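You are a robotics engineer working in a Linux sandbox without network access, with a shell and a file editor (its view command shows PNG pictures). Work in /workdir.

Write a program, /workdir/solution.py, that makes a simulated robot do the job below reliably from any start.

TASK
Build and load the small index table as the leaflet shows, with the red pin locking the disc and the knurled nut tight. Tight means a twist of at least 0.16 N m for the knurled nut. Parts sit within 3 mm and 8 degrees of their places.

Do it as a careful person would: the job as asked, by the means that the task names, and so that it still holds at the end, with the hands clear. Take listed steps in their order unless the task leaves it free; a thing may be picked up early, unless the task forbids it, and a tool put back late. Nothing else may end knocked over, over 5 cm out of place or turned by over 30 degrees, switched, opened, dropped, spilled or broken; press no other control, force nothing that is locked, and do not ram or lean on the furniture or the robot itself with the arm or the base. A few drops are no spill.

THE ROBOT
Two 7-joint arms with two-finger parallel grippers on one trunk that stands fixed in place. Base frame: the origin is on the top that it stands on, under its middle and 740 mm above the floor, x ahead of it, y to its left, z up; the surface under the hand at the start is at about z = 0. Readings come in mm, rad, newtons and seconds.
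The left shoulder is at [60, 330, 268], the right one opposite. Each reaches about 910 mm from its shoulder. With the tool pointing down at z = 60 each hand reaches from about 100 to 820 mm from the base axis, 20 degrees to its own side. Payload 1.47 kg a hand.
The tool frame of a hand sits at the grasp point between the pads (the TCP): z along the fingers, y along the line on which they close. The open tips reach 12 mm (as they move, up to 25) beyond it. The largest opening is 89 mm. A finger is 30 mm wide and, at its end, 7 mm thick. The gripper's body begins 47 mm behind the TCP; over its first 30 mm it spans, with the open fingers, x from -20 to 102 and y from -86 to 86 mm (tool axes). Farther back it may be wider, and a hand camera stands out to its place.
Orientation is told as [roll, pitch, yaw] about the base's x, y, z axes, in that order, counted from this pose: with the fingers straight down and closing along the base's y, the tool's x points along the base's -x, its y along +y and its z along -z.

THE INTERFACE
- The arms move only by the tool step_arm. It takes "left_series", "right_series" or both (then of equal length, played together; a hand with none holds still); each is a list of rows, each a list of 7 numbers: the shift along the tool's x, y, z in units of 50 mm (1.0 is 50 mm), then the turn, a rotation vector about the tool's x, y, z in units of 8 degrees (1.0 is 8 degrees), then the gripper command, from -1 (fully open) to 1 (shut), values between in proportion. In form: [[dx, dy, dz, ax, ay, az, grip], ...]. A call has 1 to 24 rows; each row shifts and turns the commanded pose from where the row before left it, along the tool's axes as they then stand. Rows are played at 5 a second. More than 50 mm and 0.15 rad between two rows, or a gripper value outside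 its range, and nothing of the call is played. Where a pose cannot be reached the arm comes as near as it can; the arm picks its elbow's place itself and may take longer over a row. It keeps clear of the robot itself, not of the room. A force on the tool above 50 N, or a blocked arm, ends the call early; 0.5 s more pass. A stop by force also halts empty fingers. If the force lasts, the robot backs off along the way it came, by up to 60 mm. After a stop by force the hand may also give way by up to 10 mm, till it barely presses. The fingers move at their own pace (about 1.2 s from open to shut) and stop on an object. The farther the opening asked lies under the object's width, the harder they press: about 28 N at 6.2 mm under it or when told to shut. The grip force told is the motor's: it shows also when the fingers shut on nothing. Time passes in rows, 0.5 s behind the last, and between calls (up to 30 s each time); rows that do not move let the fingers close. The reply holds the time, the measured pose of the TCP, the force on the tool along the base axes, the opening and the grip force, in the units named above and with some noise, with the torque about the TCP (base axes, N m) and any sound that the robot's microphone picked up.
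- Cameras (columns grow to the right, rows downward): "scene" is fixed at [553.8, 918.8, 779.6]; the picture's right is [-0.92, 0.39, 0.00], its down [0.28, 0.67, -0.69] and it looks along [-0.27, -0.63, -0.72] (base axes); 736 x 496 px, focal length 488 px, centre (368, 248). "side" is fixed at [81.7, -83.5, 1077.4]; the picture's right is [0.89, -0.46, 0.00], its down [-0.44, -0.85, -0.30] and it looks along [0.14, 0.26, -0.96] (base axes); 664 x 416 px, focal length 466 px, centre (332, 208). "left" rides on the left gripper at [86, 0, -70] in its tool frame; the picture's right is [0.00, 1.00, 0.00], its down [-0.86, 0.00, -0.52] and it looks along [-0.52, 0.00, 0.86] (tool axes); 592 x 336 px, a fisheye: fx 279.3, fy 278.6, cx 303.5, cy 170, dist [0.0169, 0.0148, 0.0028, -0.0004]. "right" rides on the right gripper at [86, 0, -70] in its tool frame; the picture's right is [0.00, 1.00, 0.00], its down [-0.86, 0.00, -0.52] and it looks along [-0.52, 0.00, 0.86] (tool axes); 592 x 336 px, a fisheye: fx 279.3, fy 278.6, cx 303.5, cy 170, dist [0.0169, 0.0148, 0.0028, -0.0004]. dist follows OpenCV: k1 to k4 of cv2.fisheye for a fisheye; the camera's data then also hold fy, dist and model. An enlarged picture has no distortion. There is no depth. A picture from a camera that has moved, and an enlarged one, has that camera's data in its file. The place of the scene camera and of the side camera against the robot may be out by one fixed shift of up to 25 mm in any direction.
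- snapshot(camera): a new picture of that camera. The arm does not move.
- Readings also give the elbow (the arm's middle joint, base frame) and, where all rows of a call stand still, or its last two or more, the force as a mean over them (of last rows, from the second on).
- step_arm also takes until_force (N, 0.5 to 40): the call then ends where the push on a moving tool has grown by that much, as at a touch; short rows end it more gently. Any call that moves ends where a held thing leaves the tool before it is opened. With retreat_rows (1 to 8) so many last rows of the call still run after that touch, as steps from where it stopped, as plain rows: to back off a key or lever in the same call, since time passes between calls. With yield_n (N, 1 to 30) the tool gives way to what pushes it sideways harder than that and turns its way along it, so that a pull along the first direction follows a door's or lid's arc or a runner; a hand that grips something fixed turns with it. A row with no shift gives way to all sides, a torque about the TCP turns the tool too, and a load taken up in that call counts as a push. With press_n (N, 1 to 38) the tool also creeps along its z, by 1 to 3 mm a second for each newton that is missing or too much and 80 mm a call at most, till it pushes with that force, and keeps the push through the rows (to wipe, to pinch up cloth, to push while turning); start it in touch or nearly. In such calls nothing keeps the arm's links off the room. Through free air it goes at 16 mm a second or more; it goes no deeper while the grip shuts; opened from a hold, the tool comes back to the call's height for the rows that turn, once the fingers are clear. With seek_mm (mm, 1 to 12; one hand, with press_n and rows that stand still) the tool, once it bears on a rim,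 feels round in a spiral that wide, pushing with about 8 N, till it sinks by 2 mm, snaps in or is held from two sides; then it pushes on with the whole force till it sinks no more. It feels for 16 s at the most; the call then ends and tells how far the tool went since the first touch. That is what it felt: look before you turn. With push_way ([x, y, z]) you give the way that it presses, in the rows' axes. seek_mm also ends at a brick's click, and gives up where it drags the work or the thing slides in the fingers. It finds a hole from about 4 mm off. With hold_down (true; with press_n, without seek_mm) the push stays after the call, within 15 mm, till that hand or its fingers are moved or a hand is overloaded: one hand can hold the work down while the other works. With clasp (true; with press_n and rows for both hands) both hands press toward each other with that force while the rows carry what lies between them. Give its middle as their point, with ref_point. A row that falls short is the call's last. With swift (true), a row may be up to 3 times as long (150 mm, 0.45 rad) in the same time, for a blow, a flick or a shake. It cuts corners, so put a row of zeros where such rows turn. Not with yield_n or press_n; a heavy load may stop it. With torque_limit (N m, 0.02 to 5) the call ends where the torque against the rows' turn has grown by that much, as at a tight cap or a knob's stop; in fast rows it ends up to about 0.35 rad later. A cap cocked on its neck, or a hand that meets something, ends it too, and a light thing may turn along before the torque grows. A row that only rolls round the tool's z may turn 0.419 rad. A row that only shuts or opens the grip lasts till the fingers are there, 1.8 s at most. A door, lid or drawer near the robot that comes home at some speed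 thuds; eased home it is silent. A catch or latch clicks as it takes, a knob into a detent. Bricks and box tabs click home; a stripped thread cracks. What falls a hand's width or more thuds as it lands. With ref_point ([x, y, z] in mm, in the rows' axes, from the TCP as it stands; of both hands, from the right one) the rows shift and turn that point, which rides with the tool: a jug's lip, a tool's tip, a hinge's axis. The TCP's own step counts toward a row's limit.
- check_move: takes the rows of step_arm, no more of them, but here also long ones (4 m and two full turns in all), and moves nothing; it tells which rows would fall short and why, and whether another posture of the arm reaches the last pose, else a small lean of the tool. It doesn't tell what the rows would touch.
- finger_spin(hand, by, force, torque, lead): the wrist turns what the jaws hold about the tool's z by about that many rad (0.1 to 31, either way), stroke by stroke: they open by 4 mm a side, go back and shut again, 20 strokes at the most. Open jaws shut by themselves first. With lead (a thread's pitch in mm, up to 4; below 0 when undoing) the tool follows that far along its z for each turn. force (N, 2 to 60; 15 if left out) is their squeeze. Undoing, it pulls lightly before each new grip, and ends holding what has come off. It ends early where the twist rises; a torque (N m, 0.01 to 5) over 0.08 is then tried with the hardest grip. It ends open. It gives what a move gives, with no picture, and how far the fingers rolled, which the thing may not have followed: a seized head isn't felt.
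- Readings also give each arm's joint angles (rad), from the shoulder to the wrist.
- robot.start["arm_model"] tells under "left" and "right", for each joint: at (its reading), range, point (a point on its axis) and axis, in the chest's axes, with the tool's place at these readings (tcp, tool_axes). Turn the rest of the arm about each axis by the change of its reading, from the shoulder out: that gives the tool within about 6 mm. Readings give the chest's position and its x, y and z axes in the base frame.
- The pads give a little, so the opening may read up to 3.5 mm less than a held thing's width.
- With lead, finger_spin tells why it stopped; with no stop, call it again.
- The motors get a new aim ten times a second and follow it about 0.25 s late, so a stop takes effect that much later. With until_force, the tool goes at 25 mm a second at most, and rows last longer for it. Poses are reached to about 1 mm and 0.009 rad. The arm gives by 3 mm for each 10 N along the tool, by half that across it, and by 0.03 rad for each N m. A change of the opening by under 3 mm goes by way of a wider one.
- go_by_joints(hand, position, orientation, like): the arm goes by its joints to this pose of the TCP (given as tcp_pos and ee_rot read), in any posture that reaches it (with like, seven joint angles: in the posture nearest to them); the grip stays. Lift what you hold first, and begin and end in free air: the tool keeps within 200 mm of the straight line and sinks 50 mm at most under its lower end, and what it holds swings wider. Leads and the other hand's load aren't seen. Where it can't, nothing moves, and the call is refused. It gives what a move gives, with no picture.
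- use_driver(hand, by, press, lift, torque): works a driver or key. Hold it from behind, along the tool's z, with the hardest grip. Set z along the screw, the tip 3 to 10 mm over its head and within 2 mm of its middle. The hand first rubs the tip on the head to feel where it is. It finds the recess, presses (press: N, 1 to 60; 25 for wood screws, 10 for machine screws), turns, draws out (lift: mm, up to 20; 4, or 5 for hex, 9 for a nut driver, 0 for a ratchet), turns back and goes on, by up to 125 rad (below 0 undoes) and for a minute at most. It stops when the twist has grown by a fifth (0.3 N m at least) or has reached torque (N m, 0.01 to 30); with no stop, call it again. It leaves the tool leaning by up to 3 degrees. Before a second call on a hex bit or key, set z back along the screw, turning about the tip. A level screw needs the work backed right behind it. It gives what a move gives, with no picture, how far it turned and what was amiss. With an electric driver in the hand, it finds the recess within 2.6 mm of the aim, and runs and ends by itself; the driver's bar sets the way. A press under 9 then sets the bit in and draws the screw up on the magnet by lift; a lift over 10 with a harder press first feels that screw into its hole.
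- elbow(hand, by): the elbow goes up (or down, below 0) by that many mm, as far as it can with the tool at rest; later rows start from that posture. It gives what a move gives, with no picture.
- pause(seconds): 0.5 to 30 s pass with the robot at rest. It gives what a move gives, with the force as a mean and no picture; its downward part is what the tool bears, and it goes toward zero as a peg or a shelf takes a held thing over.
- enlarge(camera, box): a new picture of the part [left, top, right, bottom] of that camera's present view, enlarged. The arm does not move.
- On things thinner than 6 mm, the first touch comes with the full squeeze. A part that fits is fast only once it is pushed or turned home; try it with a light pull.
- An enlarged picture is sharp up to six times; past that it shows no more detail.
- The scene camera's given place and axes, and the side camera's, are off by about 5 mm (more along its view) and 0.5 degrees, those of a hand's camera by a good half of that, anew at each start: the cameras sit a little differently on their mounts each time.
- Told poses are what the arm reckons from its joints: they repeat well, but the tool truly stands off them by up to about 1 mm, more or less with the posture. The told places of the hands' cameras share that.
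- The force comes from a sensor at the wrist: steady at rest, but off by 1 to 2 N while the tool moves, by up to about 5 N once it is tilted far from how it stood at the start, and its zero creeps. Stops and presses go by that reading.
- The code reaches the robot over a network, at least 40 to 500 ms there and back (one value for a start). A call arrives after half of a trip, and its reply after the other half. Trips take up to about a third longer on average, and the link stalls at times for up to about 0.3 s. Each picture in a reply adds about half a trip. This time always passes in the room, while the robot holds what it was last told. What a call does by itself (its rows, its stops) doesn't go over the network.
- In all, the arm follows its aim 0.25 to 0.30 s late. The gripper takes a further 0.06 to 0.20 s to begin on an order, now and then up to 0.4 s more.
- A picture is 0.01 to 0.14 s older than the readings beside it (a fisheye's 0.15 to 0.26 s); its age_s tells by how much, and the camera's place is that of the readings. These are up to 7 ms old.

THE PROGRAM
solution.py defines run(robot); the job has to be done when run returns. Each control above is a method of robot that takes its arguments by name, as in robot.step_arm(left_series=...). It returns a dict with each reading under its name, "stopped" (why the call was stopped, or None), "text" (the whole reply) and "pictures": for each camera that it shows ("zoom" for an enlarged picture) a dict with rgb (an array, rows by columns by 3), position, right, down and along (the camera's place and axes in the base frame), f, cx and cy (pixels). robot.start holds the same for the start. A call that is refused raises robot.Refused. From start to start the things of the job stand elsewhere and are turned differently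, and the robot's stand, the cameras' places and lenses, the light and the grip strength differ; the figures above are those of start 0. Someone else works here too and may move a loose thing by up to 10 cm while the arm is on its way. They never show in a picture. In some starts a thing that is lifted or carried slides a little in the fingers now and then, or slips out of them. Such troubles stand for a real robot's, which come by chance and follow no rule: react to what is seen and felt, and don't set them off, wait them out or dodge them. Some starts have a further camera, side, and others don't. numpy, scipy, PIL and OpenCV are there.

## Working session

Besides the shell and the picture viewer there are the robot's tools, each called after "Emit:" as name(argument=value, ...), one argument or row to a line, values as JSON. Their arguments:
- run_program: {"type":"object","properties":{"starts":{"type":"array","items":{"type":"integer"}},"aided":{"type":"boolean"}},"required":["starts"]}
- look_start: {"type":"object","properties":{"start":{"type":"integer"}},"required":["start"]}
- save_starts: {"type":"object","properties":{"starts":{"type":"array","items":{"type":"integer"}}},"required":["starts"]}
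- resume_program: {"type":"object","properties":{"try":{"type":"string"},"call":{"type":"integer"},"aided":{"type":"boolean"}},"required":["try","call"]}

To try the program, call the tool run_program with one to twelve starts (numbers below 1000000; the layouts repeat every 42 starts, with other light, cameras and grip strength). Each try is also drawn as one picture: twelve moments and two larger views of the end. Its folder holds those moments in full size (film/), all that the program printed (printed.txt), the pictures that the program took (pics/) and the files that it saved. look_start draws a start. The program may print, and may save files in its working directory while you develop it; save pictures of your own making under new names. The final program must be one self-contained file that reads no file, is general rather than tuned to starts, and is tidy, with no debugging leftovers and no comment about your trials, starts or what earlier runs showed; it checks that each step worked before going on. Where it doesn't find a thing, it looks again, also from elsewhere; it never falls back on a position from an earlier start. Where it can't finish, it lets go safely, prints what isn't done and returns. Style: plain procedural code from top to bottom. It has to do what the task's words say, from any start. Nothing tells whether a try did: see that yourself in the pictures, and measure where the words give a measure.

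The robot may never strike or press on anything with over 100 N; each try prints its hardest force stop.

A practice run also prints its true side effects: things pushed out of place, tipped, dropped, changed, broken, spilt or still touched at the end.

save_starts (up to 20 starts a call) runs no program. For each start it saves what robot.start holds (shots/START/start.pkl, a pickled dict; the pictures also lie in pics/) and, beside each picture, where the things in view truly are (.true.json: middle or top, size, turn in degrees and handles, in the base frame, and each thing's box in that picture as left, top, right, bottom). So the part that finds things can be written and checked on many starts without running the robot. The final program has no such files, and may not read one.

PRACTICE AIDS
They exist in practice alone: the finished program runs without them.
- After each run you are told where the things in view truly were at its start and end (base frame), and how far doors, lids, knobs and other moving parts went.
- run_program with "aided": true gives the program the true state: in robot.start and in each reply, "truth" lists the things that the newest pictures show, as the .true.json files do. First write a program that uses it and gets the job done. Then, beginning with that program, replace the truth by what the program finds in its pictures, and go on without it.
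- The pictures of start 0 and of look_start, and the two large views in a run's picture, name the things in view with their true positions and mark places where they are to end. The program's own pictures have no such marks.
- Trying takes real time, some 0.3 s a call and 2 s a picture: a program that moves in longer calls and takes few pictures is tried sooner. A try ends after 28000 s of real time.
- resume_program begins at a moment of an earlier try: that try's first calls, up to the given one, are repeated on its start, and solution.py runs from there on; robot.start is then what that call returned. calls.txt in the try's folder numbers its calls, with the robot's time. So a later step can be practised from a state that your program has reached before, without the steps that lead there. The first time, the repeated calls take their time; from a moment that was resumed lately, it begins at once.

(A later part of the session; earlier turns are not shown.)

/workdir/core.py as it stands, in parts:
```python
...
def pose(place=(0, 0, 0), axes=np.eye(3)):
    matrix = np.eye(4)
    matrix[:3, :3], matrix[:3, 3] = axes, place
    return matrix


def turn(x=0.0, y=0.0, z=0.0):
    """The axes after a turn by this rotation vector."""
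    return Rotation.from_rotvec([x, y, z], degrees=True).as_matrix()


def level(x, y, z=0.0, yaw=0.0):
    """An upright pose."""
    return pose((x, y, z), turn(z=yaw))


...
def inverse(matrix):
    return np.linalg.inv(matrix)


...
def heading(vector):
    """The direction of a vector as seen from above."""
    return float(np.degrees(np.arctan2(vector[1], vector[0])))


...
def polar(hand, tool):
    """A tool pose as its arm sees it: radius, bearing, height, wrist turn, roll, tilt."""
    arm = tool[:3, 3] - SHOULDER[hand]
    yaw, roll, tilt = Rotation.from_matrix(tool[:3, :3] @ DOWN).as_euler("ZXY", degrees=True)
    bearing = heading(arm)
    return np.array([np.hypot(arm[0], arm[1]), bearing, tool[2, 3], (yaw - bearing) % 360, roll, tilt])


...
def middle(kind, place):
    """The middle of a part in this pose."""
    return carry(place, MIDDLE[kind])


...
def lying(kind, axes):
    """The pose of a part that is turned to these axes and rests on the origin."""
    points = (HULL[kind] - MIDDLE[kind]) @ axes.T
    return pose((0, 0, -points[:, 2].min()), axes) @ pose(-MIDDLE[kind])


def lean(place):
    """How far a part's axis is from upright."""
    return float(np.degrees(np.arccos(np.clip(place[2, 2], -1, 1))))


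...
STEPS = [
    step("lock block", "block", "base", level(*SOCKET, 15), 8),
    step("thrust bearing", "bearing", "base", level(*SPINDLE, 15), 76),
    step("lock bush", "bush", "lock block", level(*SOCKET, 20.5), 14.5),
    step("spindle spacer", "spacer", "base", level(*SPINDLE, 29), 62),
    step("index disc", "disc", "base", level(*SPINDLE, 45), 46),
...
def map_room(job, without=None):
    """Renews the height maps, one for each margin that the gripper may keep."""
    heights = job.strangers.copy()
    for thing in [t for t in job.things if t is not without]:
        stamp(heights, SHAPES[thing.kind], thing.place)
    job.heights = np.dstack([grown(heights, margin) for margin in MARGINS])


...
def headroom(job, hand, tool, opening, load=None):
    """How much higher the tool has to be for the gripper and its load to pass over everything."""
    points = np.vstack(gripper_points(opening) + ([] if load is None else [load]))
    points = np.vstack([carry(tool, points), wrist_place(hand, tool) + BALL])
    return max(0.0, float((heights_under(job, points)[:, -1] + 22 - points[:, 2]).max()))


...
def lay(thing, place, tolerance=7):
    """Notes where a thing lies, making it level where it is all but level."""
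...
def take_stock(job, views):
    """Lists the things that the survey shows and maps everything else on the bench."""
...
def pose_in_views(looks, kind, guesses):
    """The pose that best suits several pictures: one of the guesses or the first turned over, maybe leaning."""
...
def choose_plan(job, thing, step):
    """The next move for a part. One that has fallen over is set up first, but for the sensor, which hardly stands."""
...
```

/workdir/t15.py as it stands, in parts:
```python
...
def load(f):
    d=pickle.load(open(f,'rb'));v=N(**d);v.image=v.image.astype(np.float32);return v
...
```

```bash
cd /workdir; cut -c1-150 runs/036_start30/calls.txt | tail -n 300 | awk '{print}' | grep -v check_move | cut -c1-110 | tail -n 200; ls runs/036_start30/pics/*.png | tail -n 70 | xargs -n1 basename | tr '\n' ' '
```

```text
745 1676.9 s step_arm
747 1681.6 s step_arm
748 1682.0 s enlarge
750 1686.4 s step_arm
751 1686.8 s enlarge
753 1691.8 s step_arm
754 1692.2 s enlarge
758 1699.4 s step_arm
759 1699.8 s enlarge
760 1703.5 s step_arm
761 1704.8 s step_arm
762 1705.9 s step_arm
763 1711.7 s step_arm
764 1714.2 s step_arm
765 1716.3 s go_by_joints
767 1723.2 s step_arm
768 1725.5 s step_arm
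769 1726.0 s enlarge
771 1730.4 s step_arm
772 1730.8 s enlarge
774 1735.8 s step_arm
775 1736.2 s enlarge
779 1743.6 s step_arm
780 1744.2 s enlarge
781 1747.8 s step_arm
782 1749.0 s step_arm
783 1750.2 s step_arm
785 1755.7 s step_arm
786 1756.0 s enlarge
788 1760.5 s step_arm
789 1760.8 s enlarge
791 1765.8 s step_arm
792 1766.2 s enlarge
796 1773.4 s step_arm
797 1773.8 s enlarge
798 1777.3 s step_arm
799 1778.8 s step_arm
800 1780.0 s step_arm
801 1785.7 s step_arm
802 1788.2 s step_arm
803 1789.8 s step_arm
804 1793.8 s go_by_joints
806 1800.8 s step_arm
807 1803.1 s step_arm
808 1803.5 s enlarge
810 1807.9 s step_arm
811 1808.3 s enlarge
813 1813.5 s step_arm
814 1813.8 s enlarge
818 1821.2 s step_arm
819 1821.6 s enlarge
820 1824.9 s step_arm
821 1826.2 s step_arm
822 1827.4 s step_arm
824 1833.3 s step_arm
825 1833.7 s enlarge
827 1838.2 s step_arm
828 1838.5 s enlarge
830 1843.5 s step_arm
831 1843.9 s enlarge
835 1851.1 s step_arm
836 1851.5 s enlarge
837 1854.9 s step_arm
838 1856.2 s step_arm
839 1857.3 s step_arm
840 1863.1 s step_arm
841 1865.6 s step_arm
842 1867.5 s go_by_joints
844 1874.5 s step_arm
845 1876.9 s step_arm
846 1877.3 s enlarge
848 1881.7 s step_arm
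849 1882.1 s enlarge
851 1887.2 s step_arm
852 1887.5 s enlarge
856 1894.7 s step_arm
857 1895.0 s enlarge
858 1898.4 s step_arm
859 1899.7 s step_arm
860 1900.8 s step_arm
862 1905.6 s step_arm
863 1905.9 s enlarge
865 1910.4 s step_arm
866 1910.8 s enlarge
868 1915.8 s step_arm
869 1916.2 s enlarge
873 1923.4 s step_arm
874 1923.8 s enlarge
875 1927.3 s step_arm
876 1928.7 s step_arm
877 1929.8 s step_arm
878 1935.7 s step_arm
879 1938.2 s step_arm
880 1940.1 s go_by_joints
882 1947.2 s step_arm
883 1949.5 s step_arm
884 1949.9 s enlarge
886 1954.3 s step_arm
887 1954.7 s enlarge
889 1959.8 s step_arm
890 1960.1 s enlarge
894 1967.7 s step_arm
895 1968.0 s enlarge
896 1971.8 s step_arm
897 1973.1 s step_arm
898 1974.2 s step_arm
900 1979.7 s step_arm
901 1980.0 s enlarge
903 1984.5 s step_arm
904 1984.9 s enlarge
906 1990.0 s step_arm
907 1990.3 s enlarge
911 1997.6 s step_arm
912 1997.9 s enlarge
913 2001.5 s step_arm
914 2002.8 s step_arm
915 2003.9 s step_arm
916 2009.7 s step_arm
917 2012.2 s step_arm
918 2015.8 s go_by_joints
920 2022.8 s step_arm
921 2025.1 s step_arm
922 2025.5 s enlarge
924 2029.9 s step_arm
925 2030.2 s enlarge
927 2035.3 s step_arm
928 2035.6 s enlarge
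932 2042.9 s step_arm
933 2043.3 s enlarge
934 2046.9 s step_arm
935 2048.2 s step_arm
936 2049.3 s step_arm
938 2054.8 s step_arm
939 2055.1 s enlarge
941 2059.6 s step_arm
942 2060.0 s enlarge
944 2065.0 s step_arm
945 2065.4 s enlarge
949 2072.9 s step_arm
950 2073.3 s enlarge
951 2077.3 s step_arm
952 2078.6 s step_arm
953 2079.7 s step_arm
954 2085.6 s step_arm
955 2088.1 s step_arm
956 2092.0 s go_by_joints
958 2099.3 s step_arm
959 2101.5 s step_arm
960 2101.9 s enlarge
962 2106.4 s step_arm
963 2106.8 s enlarge
965 2111.8 s step_arm
966 2112.2 s enlarge
970 2119.6 s step_arm
971 2120.0 s enlarge
972 2123.3 s step_arm
973 2124.6 s step_arm
974 2125.8 s step_arm
976 2131.3 s step_arm
977 2131.7 s enlarge
979 2136.1 s step_arm
980 2136.5 s enlarge
982 2141.6 s step_arm
983 2141.9 s enlarge
987 2149.3 s step_arm
988 2149.7 s enlarge
989 2153.3 s step_arm
990 2154.6 s step_arm
991 2155.8 s step_arm
992 2161.6 s step_arm
993 2164.1 s step_arm
994 2167.8 s go_by_joints
996 2175.0 s step_arm
997 2177.3 s step_arm
998 2177.6 s enlarge
1000 2182.2 s step_arm
1001 2182.5 s enlarge
1003 2187.7 s step_arm
1004 2188.0 s enlarge
1008 2195.4 s step_arm
1009 2195.7 s enlarge
1010 2199.2 s step_arm
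1011 2200.4 s step_arm
1012 2201.6 s step_arm
1014 2206.5 s step_arm
1015 2206.8 s enlarge
1017 2211.3 s step_arm
1018 2211.6 s enlarge
1020 2216.7 s step_arm
1021 2217.0 s enlarge
1025 2224.4 s step_arm
1026 2224.7 s enlarge
1027 2228.5 s step_arm
1028 2229.8 s step_arm
1029 2230.9 s step_arm
1030 2232.9 s step_arm
1031 2234.1 s go_by_joints
1032 2239.9 s step_arm
1033 2242.3 s step_arm
1034 2244.2 s go_by_joints
686_zoom.png 693_zoom.png 694_zoom.png 695_zoom.png 696_zoom.png 697_zoom.png 698_zoom.png 701_zoom.png 704_zoom.png 708_zoom.png 711_zoom.png 714_zoom.png 717_zoom.png 722_zoom.png 732_zoom.png 735_zoom.png 738_zoom.png 743_zoom.png 750_zoom.png 753_zoom.png 756_zoom.png 761_zoom.png 771_zoom.png 774_zoom.png 777_zoom.png 782_zoom.png 788_zoom.png 791_zoom.png 795_zoom.png 800_zoom.png 806_zoom.png 809_zoom.png 812_zoom.png 817_zoom.png 827_zoom.png 830_zoom.png 833_zoom.png 838_zoom.png 845_zoom.png 848_zoom.png 851_zoom.png 856_zoom.png 867_zoom.png 870_zoom.png 873_zoom.png 878_zoom.png 884_zoom.png 887_zoom.png 890_zoom.png 896_zoom.png 906_zoom.png 909_zoom.png 912_zoom.png 917_zoom.png 923_zoom.png 926_zoom.png 929_zoom.png 934_zoom.png 945_zoom.png 948_zoom.png 951_zoom.png 956_zoom.png 962_zoom.png 965_zoom.png 968_zoom.png 973_zoom.png 983_zoom.png 986_zoom.png 989_zoom.png 994_zoom.png 
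```

```bash
cd /workdir; sed -n 640,760p runs/036_start30/calls.txt | awk '{printf "%s:%s:%s  ", $1,$2,$4} END{print ""}'; cat runs/036_start30/pics/761_zoom.json; ls runs/036_start30/pics/*.png | tail -n 110 | xargs -n1 basename | head -45| tr '\n' ' '; cat sg.sh; cat t15.py
```

```text
640:1481.3:enlarge  641:1481.9:enlarge  642:1482.5:enlarge  643:1483.1:enlarge  644:1483.8:check_move  645:1486.7:step_arm  646:1487.1:enlarge  647:1487.6:check_move  648:1491.2:step_arm  649:1491.5:enlarge  650:1492.1:check_move  651:1496.6:step_arm  652:1497.0:enlarge  653:1498.4:check_move  654:1503.2:step_arm  655:1503.5:enlarge  656:1504.0:check_move  657:1508.0:step_arm  658:1508.3:enlarge  659:1508.9:check_move  660:1513.4:step_arm  661:1513.7:enlarge  662:1515.5:check_move  663:1515.9:check_move  664:1516.4:check_move  665:1521.3:step_arm  666:1521.6:enlarge  667:1525.0:step_arm  668:1526.3:step_arm  669:1527.7:step_arm  670:1533.4:step_arm  671:1536.0:step_arm  672:1539.9:go_by_joints  673:1540.4:check_move  674:1546.9:step_arm  675:1549.2:step_arm  676:1549.6:enlarge  677:1550.1:check_move  678:1554.0:step_arm  679:1554.4:enlarge  680:1554.9:check_move  681:1559.5:step_arm  682:1559.8:enlarge  683:1561.3:check_move  684:1561.6:check_move  685:1562.0:check_move  686:1567.0:step_arm  687:1567.3:enlarge  688:1571.1:step_arm  689:1572.4:step_arm  690:1573.5:step_arm  691:1573.9:check_move  692:1579.0:step_arm  693:1579.5:enlarge  694:1580.0:check_move  695:1583.9:step_arm  696:1584.3:enlarge  697:1584.8:check_move  698:1589.4:step_arm  699:1589.7:enlarge  700:1591.2:check_move  701:1591.6:check_move  702:1592.0:check_move  703:1596.9:step_arm  704:1597.3:enlarge  705:1600.9:step_arm  706:1602.2:step_arm  707:1603.3:step_arm  708:1609.2:step_arm  709:1611.7:step_arm  710:1613.6:go_by_joints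  711:1614.1:check_move  712:1620.8:step_arm  713:1623.0:step_arm  714:1623.4:enlarge  715:1623.9:check_move  716:1627.8:step_arm  717:1628.1:enlarge  718:1628.7:check_move  719:1633.2:step_arm  720:1633.6:enlarge  721:1635.1:check_move  722:1635.5:check_move  723:1635.8:check_move  724:1640.8:step_arm  725:1641.1:enlarge  726:1644.8:step_arm  727:1646.1:step_arm  728:1647.3:step_arm  729:1647.7:check_move  730:1653.0:step_arm  731:1653.3:enlarge  732:1653.8:check_move  733:1657.7:step_arm  734:1658.1:enlarge  735:1658.6:check_move  736:1663.1:step_arm  737:1663.5:enlarge  738:1665.0:check_move  739:1665.4:check_move  740:1665.8:check_move  741:1670.8:step_arm  742:1671.1:enlarge  743:1674.4:step_arm  744:1675.8:step_arm  745:1676.9:step_arm  746:1677.3:check_move  747:1681.6:step_arm  748:1682.0:enlarge  749:1682.5:check_move  750:1686.4:step_arm  751:1686.8:enlarge  752:1687.3:check_move  753:1691.8:step_arm  754:1692.2:enlarge  755:1693.7:check_move  756:1694.1:check_move  757:1694.5:check_move  758:1699.4:step_arm  759:1699.8:enlarge  760:1703.5:step_arm  
{"position": [641.1, -183.5, 141.8], "right": [0.0876, -0.9962, -0.0006], "down": [-0.7287, -0.0645, 0.6818], "along": [-0.6792, -0.0593, -0.7315], "f": 654.1, "cx": 457.6, "cy": 503.1, "age_s": 0.236}457_zoom.png 463_zoom.png 480_zoom.png 485_zoom.png 490_zoom.png 494_zoom.png 498_zoom.png 501_zoom.png 506_zoom.png 511_zoom.png 515_zoom.png 519_zoom.png 528_zoom.png 537_zoom.png 541_zoom.png 545_zoom.png 554_zoom.png 559_zoom.png 563_zoom.png 567_zoom.png 575_zoom.png 580_zoom.png 584_zoom.png 589_zoom.png 598_zoom.png 604_zoom.png 608_zoom.png 612_zoom.png 620_zoom.png 630_zoom.png 634_zoom.png 638_zoom.png 646_zoom.png 652_zoom.png 656_zoom.png 661_zoom.png 665_zoom.png 669_zoom.png 674_zoom.png 682_zoom.png 686_zoom.png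 693_zoom.png 694_zoom.png 695_zoom.png 696_zoom.png #!/bin/bash
awk -v a=$2 -v b=$3 '{n=substr($1,2)+0} n>=a && n<=b' /workdir/runs/$1*/log.txt | grep -v -e 'check:' -e 'as much as' -e 'trust' | sed -E -e 's/^\[([0-9]+) [0-9]+s\]/\1/' -e 's/ +/ /g' -e 's/\[ /[/g' -e 's/\.([] ])/\1/g' | cut -c1-${W:-170}
import pickle,sys,numpy as np,cv2,core as C
from types import SimpleNamespace as N
np.set_printoptions(precision=2,suppress=True)
def load(f):
    d=pickle.load(open(f,'rb'));v=N(**d);v.image=v.image.astype(np.float32);return v
def draw(v,kind,P,sc,txt,gain=1):
    im=np.clip(v.image*gain,0,255).astype(np.uint8)
    for p in C.shown_edges(v,kind,P,sc)[1]: cv2.circle(im,tuple(int(round(x*16)) for x in p),14,(255,0,255),-1,cv2.LINE_AA,4)
    c=C.project(v,C.middle(kind,P)[None])[0].astype(int);im=np.pad(im,((90,90),(90,90),(0,0)))[c[1]:c[1]+180,c[0]:c[0]+180];im=cv2.resize(im,(420,420),interpolation=cv2.INTER_CUBIC)
    cv2.putText(im,txt,(4,22),0,.7,(255,255,0),2);return im
if __name__=='__main__':
    v=load('runs/025_start131/v059_1.pkl');k='piece'
    H=C.inverse(v.tool)@v.place
    # undo the swing
    R=C.turn(-0.08,33.85,-0.61).T@H[:3,:3];m=C.middle(k,H)-[5.05,-0.31,0.61];H0=C.pose(m,R)@C.pose(-C.MIDDLE[k])
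    exp=v.tool@H0;frame=C.level(*C.carry(exp,(0,0,15)),C.heading(v.tool[:3,1])-90);I=[]
    p,s=C.fit(v,k,exp,[0.1,0.3,0.2,0.03,0.1,0.3],v.screens,(0.8,0.6,0.5),frame);print(s,len(C.shown_edges(v,k,p,v.screens)[0]));I.append(draw(v,k,p,v.screens,f'{s:.2f}',2))
    for g in [C.shifted(exp,z=-d) for d in (0,3,6,9,-3,-6)]+C.leaning(exp,frame,(8,16,25)):
        p,s=C.fit(v,k,g,[0.5,0.5,5,0.2,4,1],v.screens,frame=frame);print(round(s,2),len(C.shown_edges(v,k,p,v.screens)[0]),C.middle(k,p)-C.middle(k,exp),round(C.angle_between(p,exp)))
        I.append(draw(v,k,p,v.screens,f'{s:.2f} {C.angle_between(p,exp):.0f}',2))
    I=[I[i] for i in (0,1,2,3,7,8)]
    cv2.imwrite('pics/ov.png',np.vstack([np.hstack(I[:3]),np.hstack(I[3:])])[...,::-1])xargs: basename: terminated by signal 13
```

```bash
cd /workdir; cat > mont.py <<'EOF'
import sys, glob, os
from PIL import Image, ImageDraw
run, a, b = sys.argv[1], int(sys.argv[2]), int(sys.argv[3])
fs = sorted((int(os.path.basename(f).split('_')[0]), f) for f in glob.glob(f'runs/{run}/pics/*_zoom.png'))
fs = [(n, f) for n, f in fs if a <= n <= b]
S = int(sys.argv[4]) if len(sys.argv) > 4 else 250
cols = 1500 // S
im = Image.new('RGB', (cols * S, ((len(fs) + cols - 1) // cols) * S))
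for k, (n, f) in enumerate(fs):
    t = Image.open(f).convert('RGB').resize((S, S)); ImageDraw.Draw(t).text((3, 3), str(n), fill=(255, 255, 0))
    im.paste(t, (k % cols * S, k // cols * S))
im.save('pics/mont.png'); print(len(fs))
EOF
python3 mont.py 036_start30 670 860
```

```text
44
```

View /workdir/pics/mont.png

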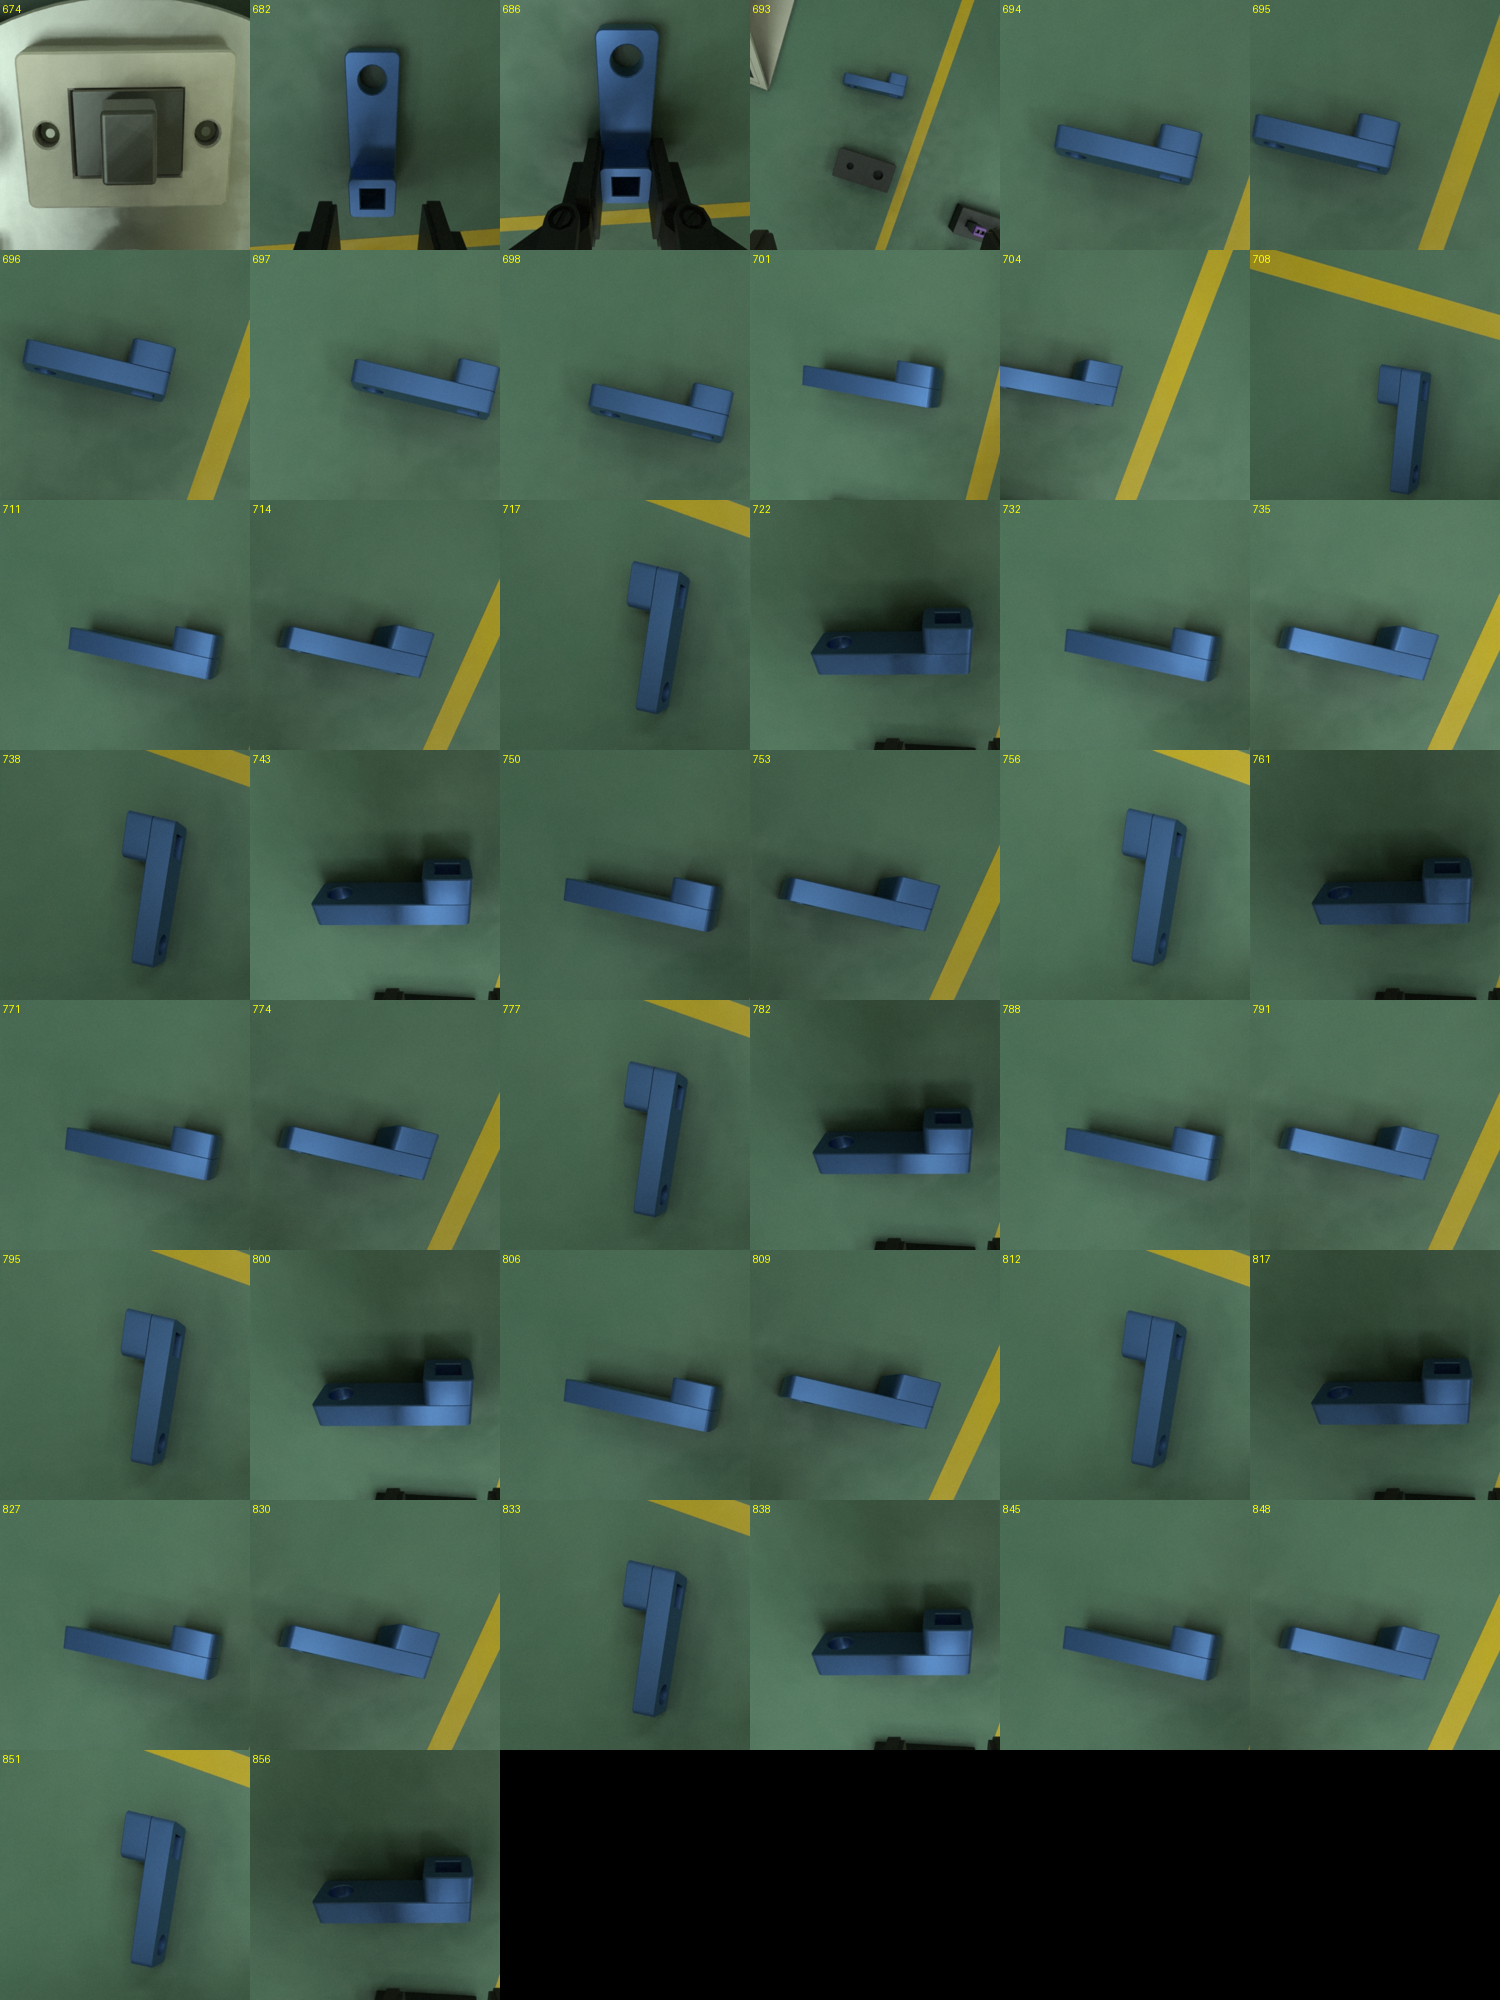

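```bash
cd /workdir; cat > t30.py <<'EOF'
import sys, glob, os, json, pickle, numpy as np, cv2, core as C
from PIL import Image
from types import SimpleNamespace as N
np.set_printoptions(precision=1, suppress=True)
def view(run, n, hand):
    f = f'runs/{run}/pics/{n:03d}_zoom'
    p = json.load(open(f + '.json')); rgb = np.asarray(Image.open(f + '.png').convert('RGB'), np.float32)
    u, _, v = np.linalg.svd(np.column_stack([p['right'], p['down'], p['along']]))
    told = C.pose(p['position'], u @ v)
    return N(hand=hand, tool=told @ C.inverse(C.MOUNT), camera=told, image=cv2.GaussianBlur(rgb, (0, 0), 0.8), focal=float(p['f']), centre=np.array([p['cx'], p['cy']]) - 0.5)
def nums(run):
    return sorted(int(os.path.basename(f).split('_')[0]) for f in glob.glob(f'runs/{run}/pics/*_zoom.png'))
if __name__ == '__main__':
    run = sys.argv[1]
    vs = [view(run, n, 'right' if k < 4 else 'left') for k, n in enumerate(nums(run)[:12])]
    job = N(mount={h: C.MOUNT for h in C.HANDS}, things=[])
    C.take_stock(job, vs)
    for t in job.things: print(t.kind, C.middle(t.kind, t.place), round(C.heading(t.place[:3, 0])))
    pickle.dump((job.things, job.strangers), open(f'pics/stock_{run}.pkl', 'wb'))
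    cv2.imwrite(f'pics/stock_{run}.png', cv2.applyColorMap(np.clip(job.heights[..., 1], 0, 255).astype(np.uint8), cv2.COLORMAP_JET)[::-2, ::2])
EOF
export OMP_NUM_THREADS=1; (python3 t30.py 036_start30 > o30.txt &  python3 t30.py 036_start22 > o22.txt; wait); cat o30.txt o22.txt; python3 mont.py 036_start22 0 330 187
```

```text
nest [ 372.7 -155.6    6.5] 1
piece [ 514.4 -289.    11. ] 31
bearing [ 70.3 235.4   7. ] 0
spacer [436.7  27.8   8. ] 0
nut [182.4 408.3  10.7] 0
nest [ 226.  -207.1    6.5] 167
bush [134.1 239.   11. ] 0
sensor [255.2 -39.9  24.2] 0
arm [ 593.7 -161.1   12.5] -95
piece [ 370.9 -286.6   11. ] 22
piece [392.5 -98.4  11. ] 31
cover [240.8 534.1   4.5] 0
block [308.6 595.3  10. ] 11
piece [383.4 207.4  11. ] 128
disc [386.4 385.6  11. ] 4
nest [95.1 14.6  6.5] 126
nest [ 137.  -147.7    6.5] 112
base [270.6  93.7  65.1] -178
pin [ 255.9 -135.4   11. ] 168
holder [ 450.4 -185.6    9.5] 90
block [307.  112.5  10. ] 50
arm [441.4 -38.5  12.5] -121
piece [ 147.3 -146.3   11. ] 123
spacer [257.  272.1   8. ] 0
disc [501.9 378.   11. ] 50
piece [  71.4 -143.4   11. ] 93
cover [390.2 141.1   4.5] 0
nest [ 269.8 -363.7    6.5] 12
bearing [154.  396.4   7. ] 0
nest [81.6 25.1  6.5] 1
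piece [ 573.9 -278.7   11. ] 139
nut [143.8 176.   10.7] 0
bush [225.  160.9  11. ] 0
nest [148.7 -63.8   6.5] 0
holder [ 446.9 -331.6    9.5] -90
pin [ 123.3 -222.6   11. ] -160
piece [449.  90.  11.] 77
nest [ 250.3 -240.     6.5] 60
base [302.5 -44.4  65.1] -90
sensor [ 474.4 -246.    24.2] 0
111
```

View /workdir/pics/mont.png

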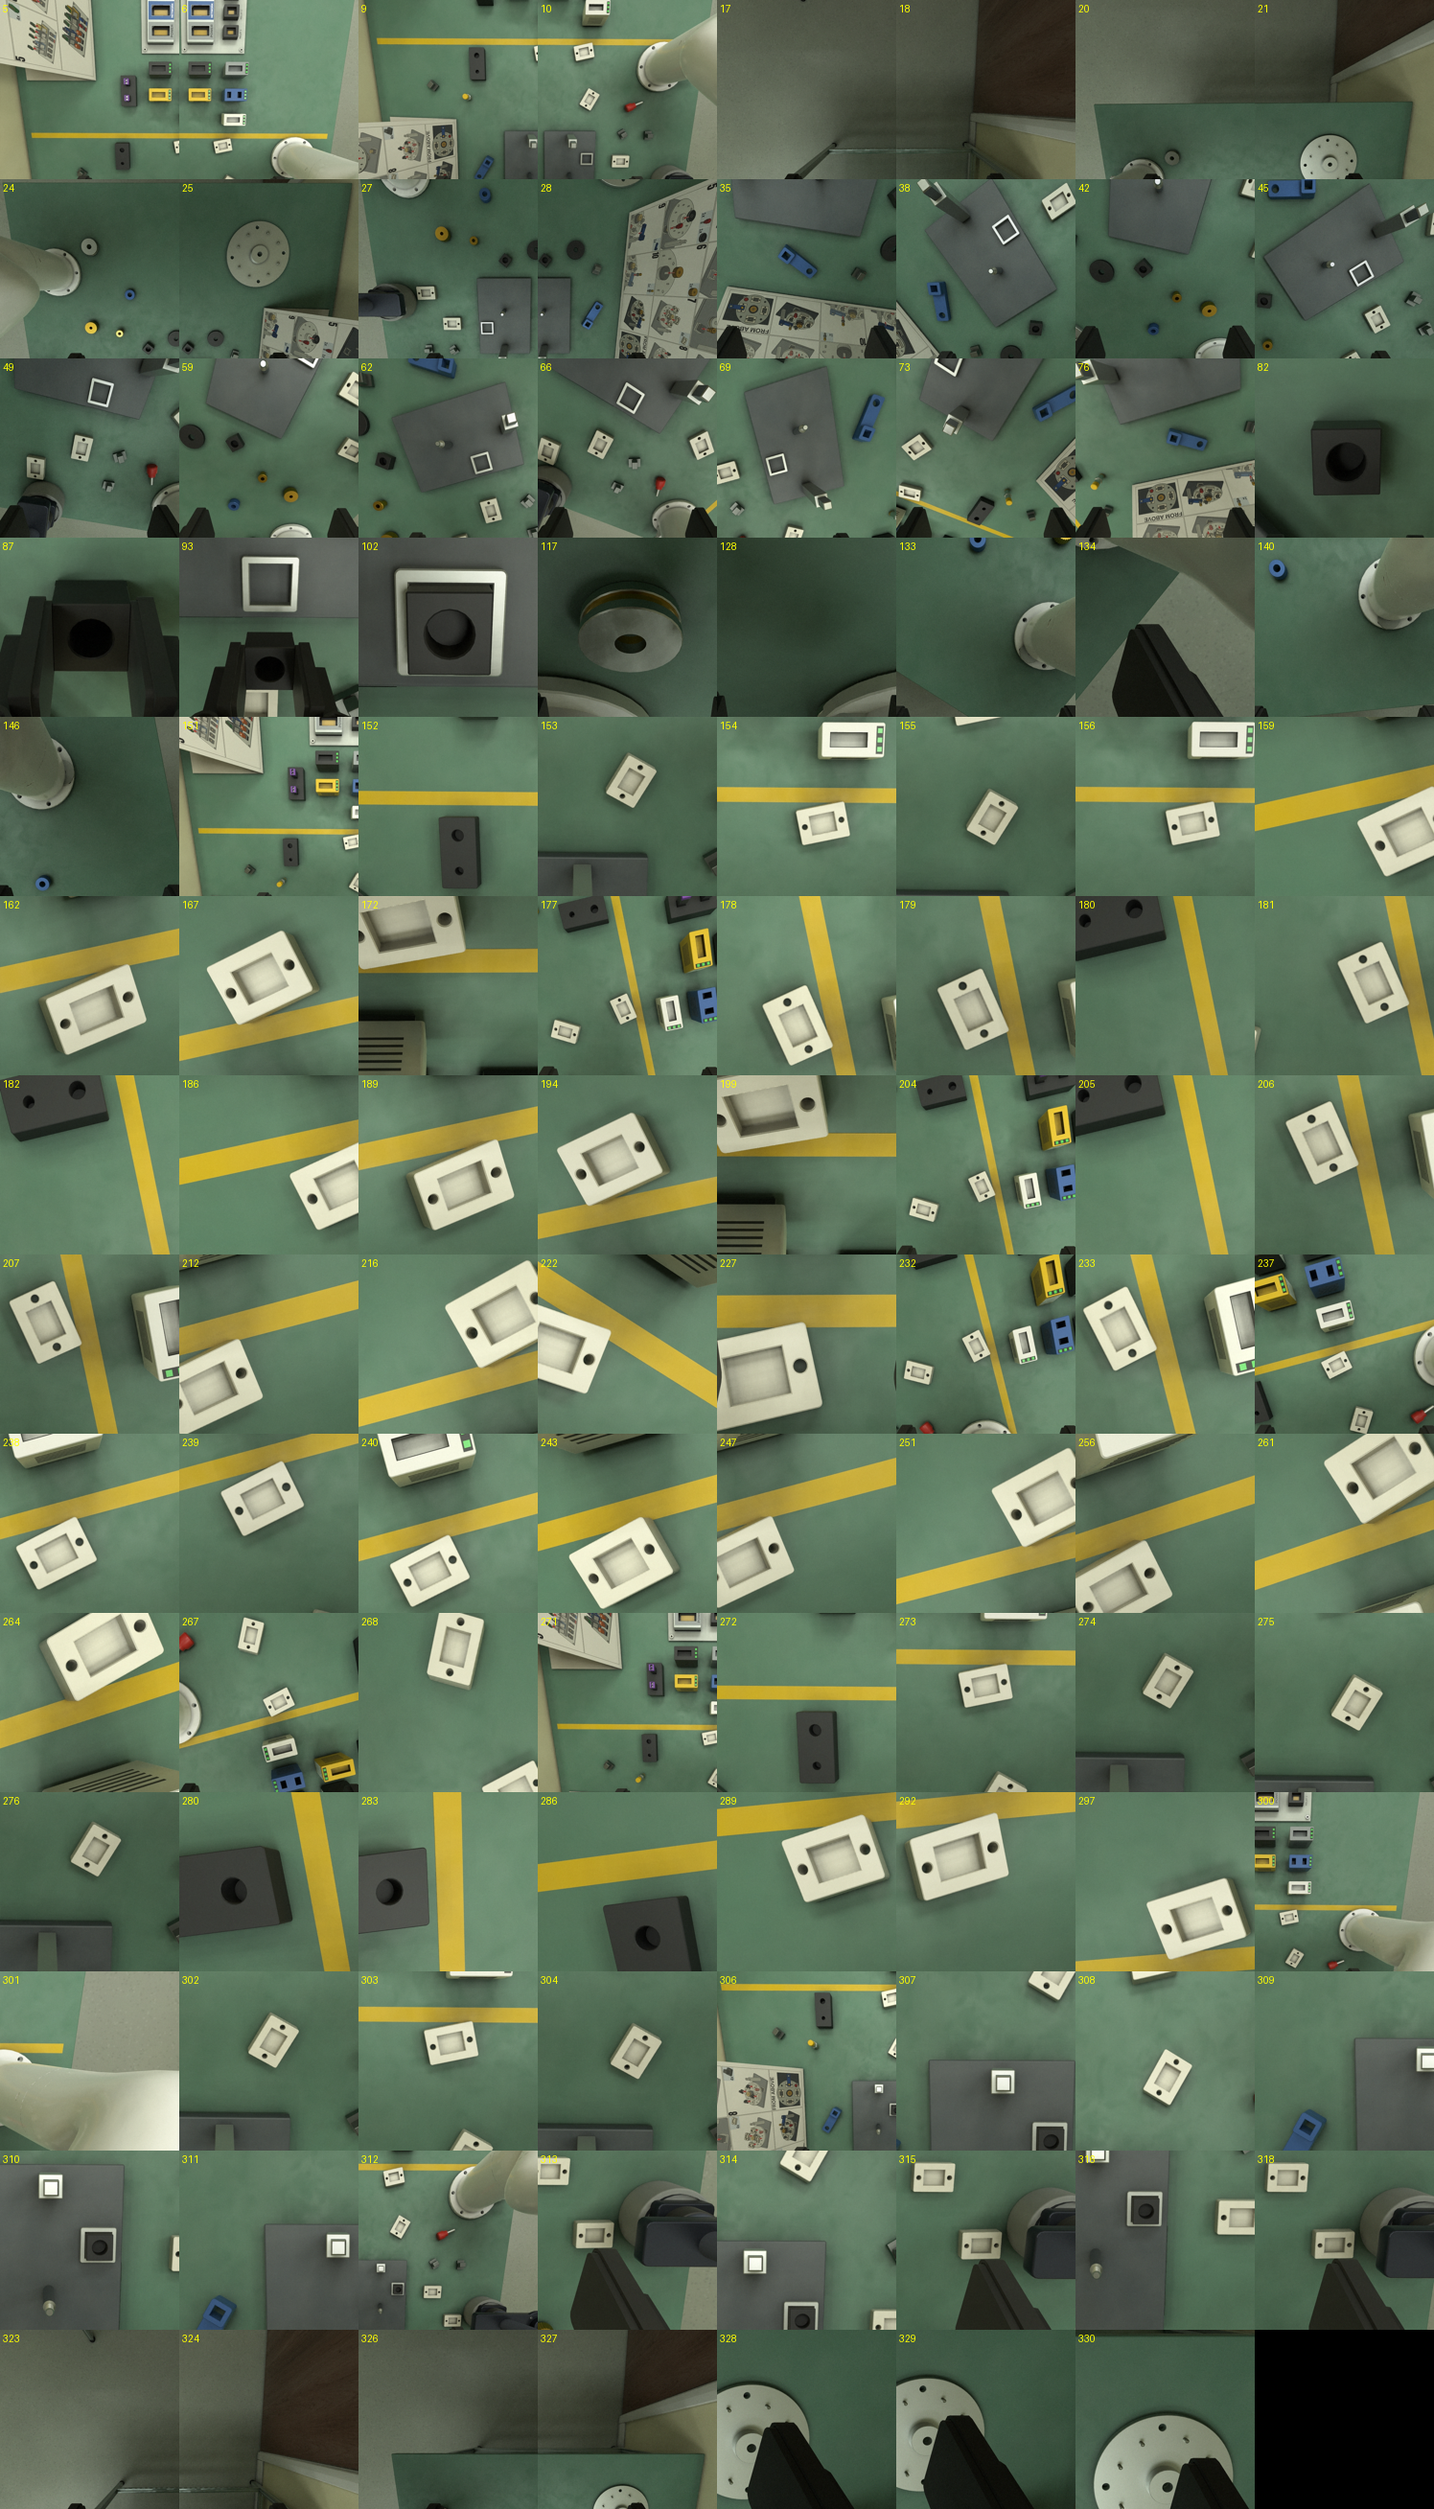

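```bash
cd /workdir; sed -n 92,135p runs/036_start22/calls.txt | awk '{printf "%s:%s:%s  ", $1,$2,$4} END{print ""}'; cat runs/036_start22/pics/117_zoom.json; echo; cat runs/036_start22/pics/128_zoom.json; echo; ls runs/036_start22/film; ls runs/036_start22/pics | sed -n 50,90p | tr '\n' ' '; python3 mont.py 036_start22 110 146 500
```

```text
92:211.8:check_move  93:211.9:check_move  94:212.0:check_move  95:216.1:step_arm  96:216.1:enlarge  97:218.0:step_arm  98:220.8:step_arm  99:222.8:step_arm  100:224.7:step_arm  101:226.1:step_arm  102:226.4:check_move  103:226.5:check_move  104:226.6:check_move  105:232.1:step_arm  106:232.1:enlarge  107:232.4:check_move  108:232.5:check_move  109:238.5:step_arm  110:238.6:enlarge  111:238.9:enlarge  112:239.0:check_move  113:239.1:check_move  114:239.2:check_move  115:239.2:check_move  116:243.7:step_arm  117:243.7:enlarge  118:244.1:check_move  119:249.5:step_arm  120:254.9:step_arm  121:257.1:step_arm  122:257.1:enlarge  123:262.8:step_arm  124:263.7:go_by_joints  125:268.7:step_arm  126:268.8:enlarge  127:270.6:enlarge  128:270.8:enlarge  129:271.0:enlarge  130:271.1:enlarge  131:271.3:enlarge  132:271.5:check_move  133:277.1:step_arm  134:277.1:enlarge  135:277.2:check_move  
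{"position": [215.3, 496.6, 102.3], "right": [0.8653, -0.5013, -0.0054], "down": [-0.2973, -0.5219, 0.7995], "along": [-0.4036, -0.6902, -0.6006], "f": 1175.4, "cx": 316.5, "cy": 368.6, "age_s": 0.238}
{"position": [273.0, 397.9, 101.9], "right": [0.0033, -1.0, 0.0025], "down": [-0.6031, -0.0001, 0.7977], "along": [-0.7977, -0.0041, -0.6031], "f": 1177.4, "cx": 311.7, "cy": 364.2, "age_s": 0.249}
00_0s.png
01_30s.png
02_91s.png
03_122s.png
04_200s.png
05_255s.png
06_357s.png
07_444s.png
08_616s.png
09_763s.png
10_1005s.png
11_1078s.png
069_zoom.png 073_zoom.json 073_zoom.png 076_zoom.json 076_zoom.png 082_zoom.json 082_zoom.png 087_zoom.json 087_zoom.png 093_zoom.json 093_zoom.png 102_zoom.json 102_zoom.png 117_zoom.json 117_zoom.png 128_zoom.json 128_zoom.png 133_zoom.json 133_zoom.png 134_zoom.json 134_zoom.png 140_zoom.json 140_zoom.png 146_zoom.json 146_zoom.png 151_zoom.json 151_zoom.png 152_zoom.json 152_zoom.png 153_zoom.json 153_zoom.png 154_zoom.json 154_zoom.png 155_zoom.json 155_zoom.png 156_zoom.json 156_zoom.png 159_zoom.json 159_zoom.png 162_zoom.json 162_zoom.png 6
```

View /workdir/pics/mont.png

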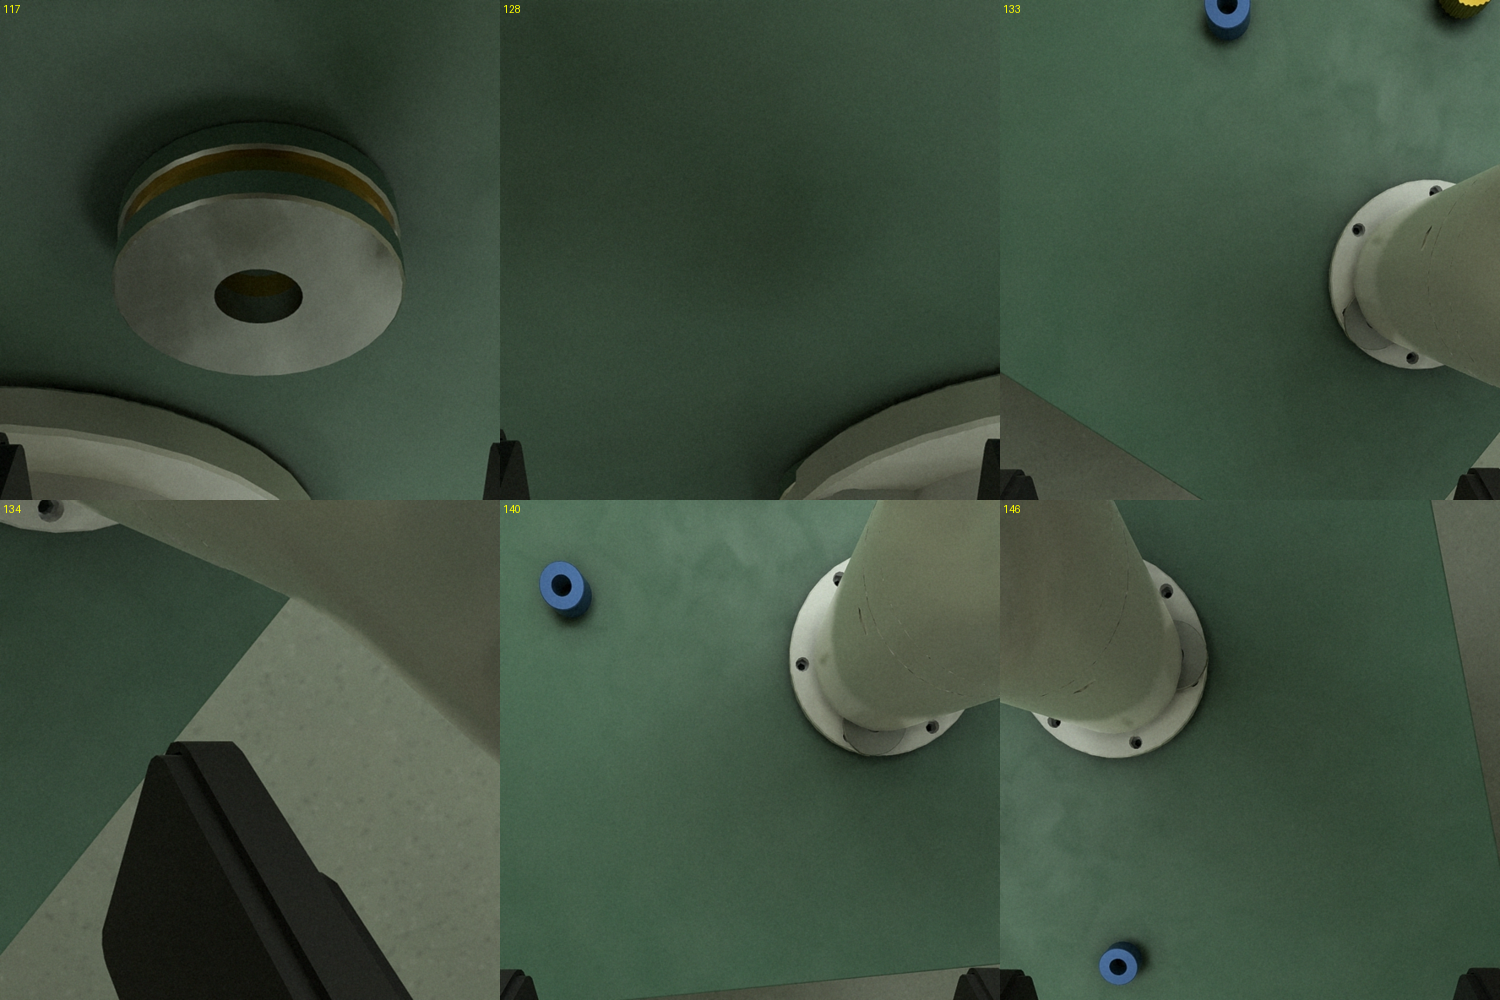

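View /workdir/pics/stock_036_start30.png

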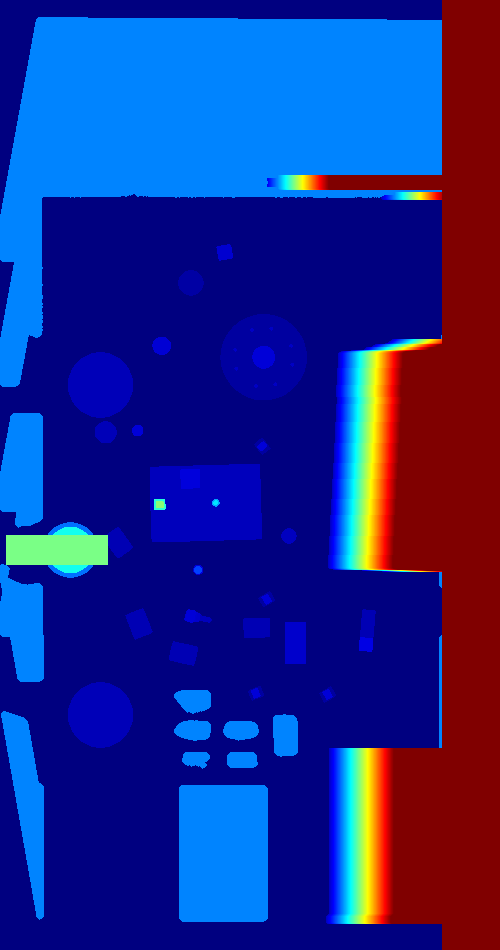

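```bash
cd /workdir; cat > t31.py <<'EOF'
import sys, pickle, time, numpy as np, core as C, t30
from types import SimpleNamespace as N
np.set_printoptions(precision=1, suppress=True)
things, strangers = pickle.load(open('pics/stock_036_start30.pkl', 'rb'))
base = [t for t in things if t.kind == 'base'][0]; base.seat = np.eye(4)
job = N(things=[base] + [t for t in things if t.kind in ('holder', 'sensor', 'arm')], strangers=strangers, fitted={'base': base}, mishaps=[], hand='right', letdowns=[])
arm = [t for t in things if t.kind == 'arm'][0]
vs = [t30.view('036_start30', n, 'right') for n in (750, 753, 756)]
g = [C.level(565, -163, 0, yaw) @ C.lying('arm', C.turn(x=s)) for yaw in (-84, 96) for s in (90, -90)]
P = C.pose_in_views([(v, []) for v in vs], 'arm', g)
C.lay(arm, P, 5); arm.measured = True
print(arm.place, C.lean(arm.place), arm.fallen)
C.reachable = lambda *a, **k: True
for k in range(int(sys.argv[1])):
    t = time.time(); plan = C.choose_plan(job, arm, C.STEPS[-2])
    if plan is None: print('none'); break
    C.map_room(job)
    print(plan.hand, round(plan.price, 1), plan.width, plan.pick.tool[:3, 3], np.array(C.polar(plan.hand, plan.pick.tool)), 'head', round(C.headroom(job, plan.hand, plan.pick.tool, plan.pick.opening)),
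          'cost', round(plan.pick.cost, 1), 'drop', np.array(C.polar(plan.hand, plan.drop.tool)), 'lean', round(C.lean(plan.target)), round(time.time() - t, 1))
    job.mishaps.append((plan.hand, plan.pick.tool))
EOF
OMP_NUM_THREADS=1 python3 t31.py 8
```

```text
[[  -0.1   -0.     1.   555.6]
 [   1.    -0.1    0.1 -163.9]
 [   0.     1.     0.     1. ]
 [   0.     0.     0.     1. ]] 88.66646029731892 True
right 11.4 24 [ 590.3 -131.8   31.5] [566.2  20.5  31.5 166.    0.  -12. ] head 31 cost 0.0 drop [225.5  60.8  39.3 269.2   0.   76. ] lean 1 0.4
right 14.4 24 [ 590.3 -131.8   31.5] [566.2  20.5  31.5 166.    0.  -12. ] head 31 cost 3.0 drop [225.5  60.8  39.3 269.2   0.   76. ] lean 1 0.4
right 17.4 24 [ 590.3 -131.8   31.5] [566.2  20.5  31.5 166.    0.  -12. ] head 31 cost 6.0 drop [225.5  60.8  39.3 269.2   0.   76. ] lean 1 0.4
left 18.0 24 [ 585.2 -132.4   28.9] [699.7 -41.4  28.9 227.8   0.    0. ] head 33 cost 1.6 drop [385.4  -4.9  41.1 124.9   0.   76. ] lean 13 0.4
right 20.4 24 [ 590.3 -131.8   31.5] [566.2  20.5  31.5 166.    0.  -12. ] head 31 cost 9.0 drop [225.5  60.8  39.3 269.2   0.   76. ] lean 1 0.4
left 21.0 24 [ 585.2 -132.4   28.9] [699.7 -41.4  28.9 227.8   0.    0. ] head 33 cost 4.6 drop [385.4  -4.9  41.1 124.9   0.   76. ] lean 13 0.4
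right 23.4 24 [ 590.3 -131.8   31.5] [566.2  20.5  31.5 166.    0.  -12. ] head 31 cost 12.0 drop [225.5  60.8  39.3 269.2   0.   76. ] lean 1 0.4
left 24.0 24 [ 585.2 -132.4   28.9] [699.7 -41.4  28.9 227.8   0.    0. ] head 33 cost 7.6 drop [385.4  -4.9  41.1 124.9   0.   76. ] lean 13 0.4
```

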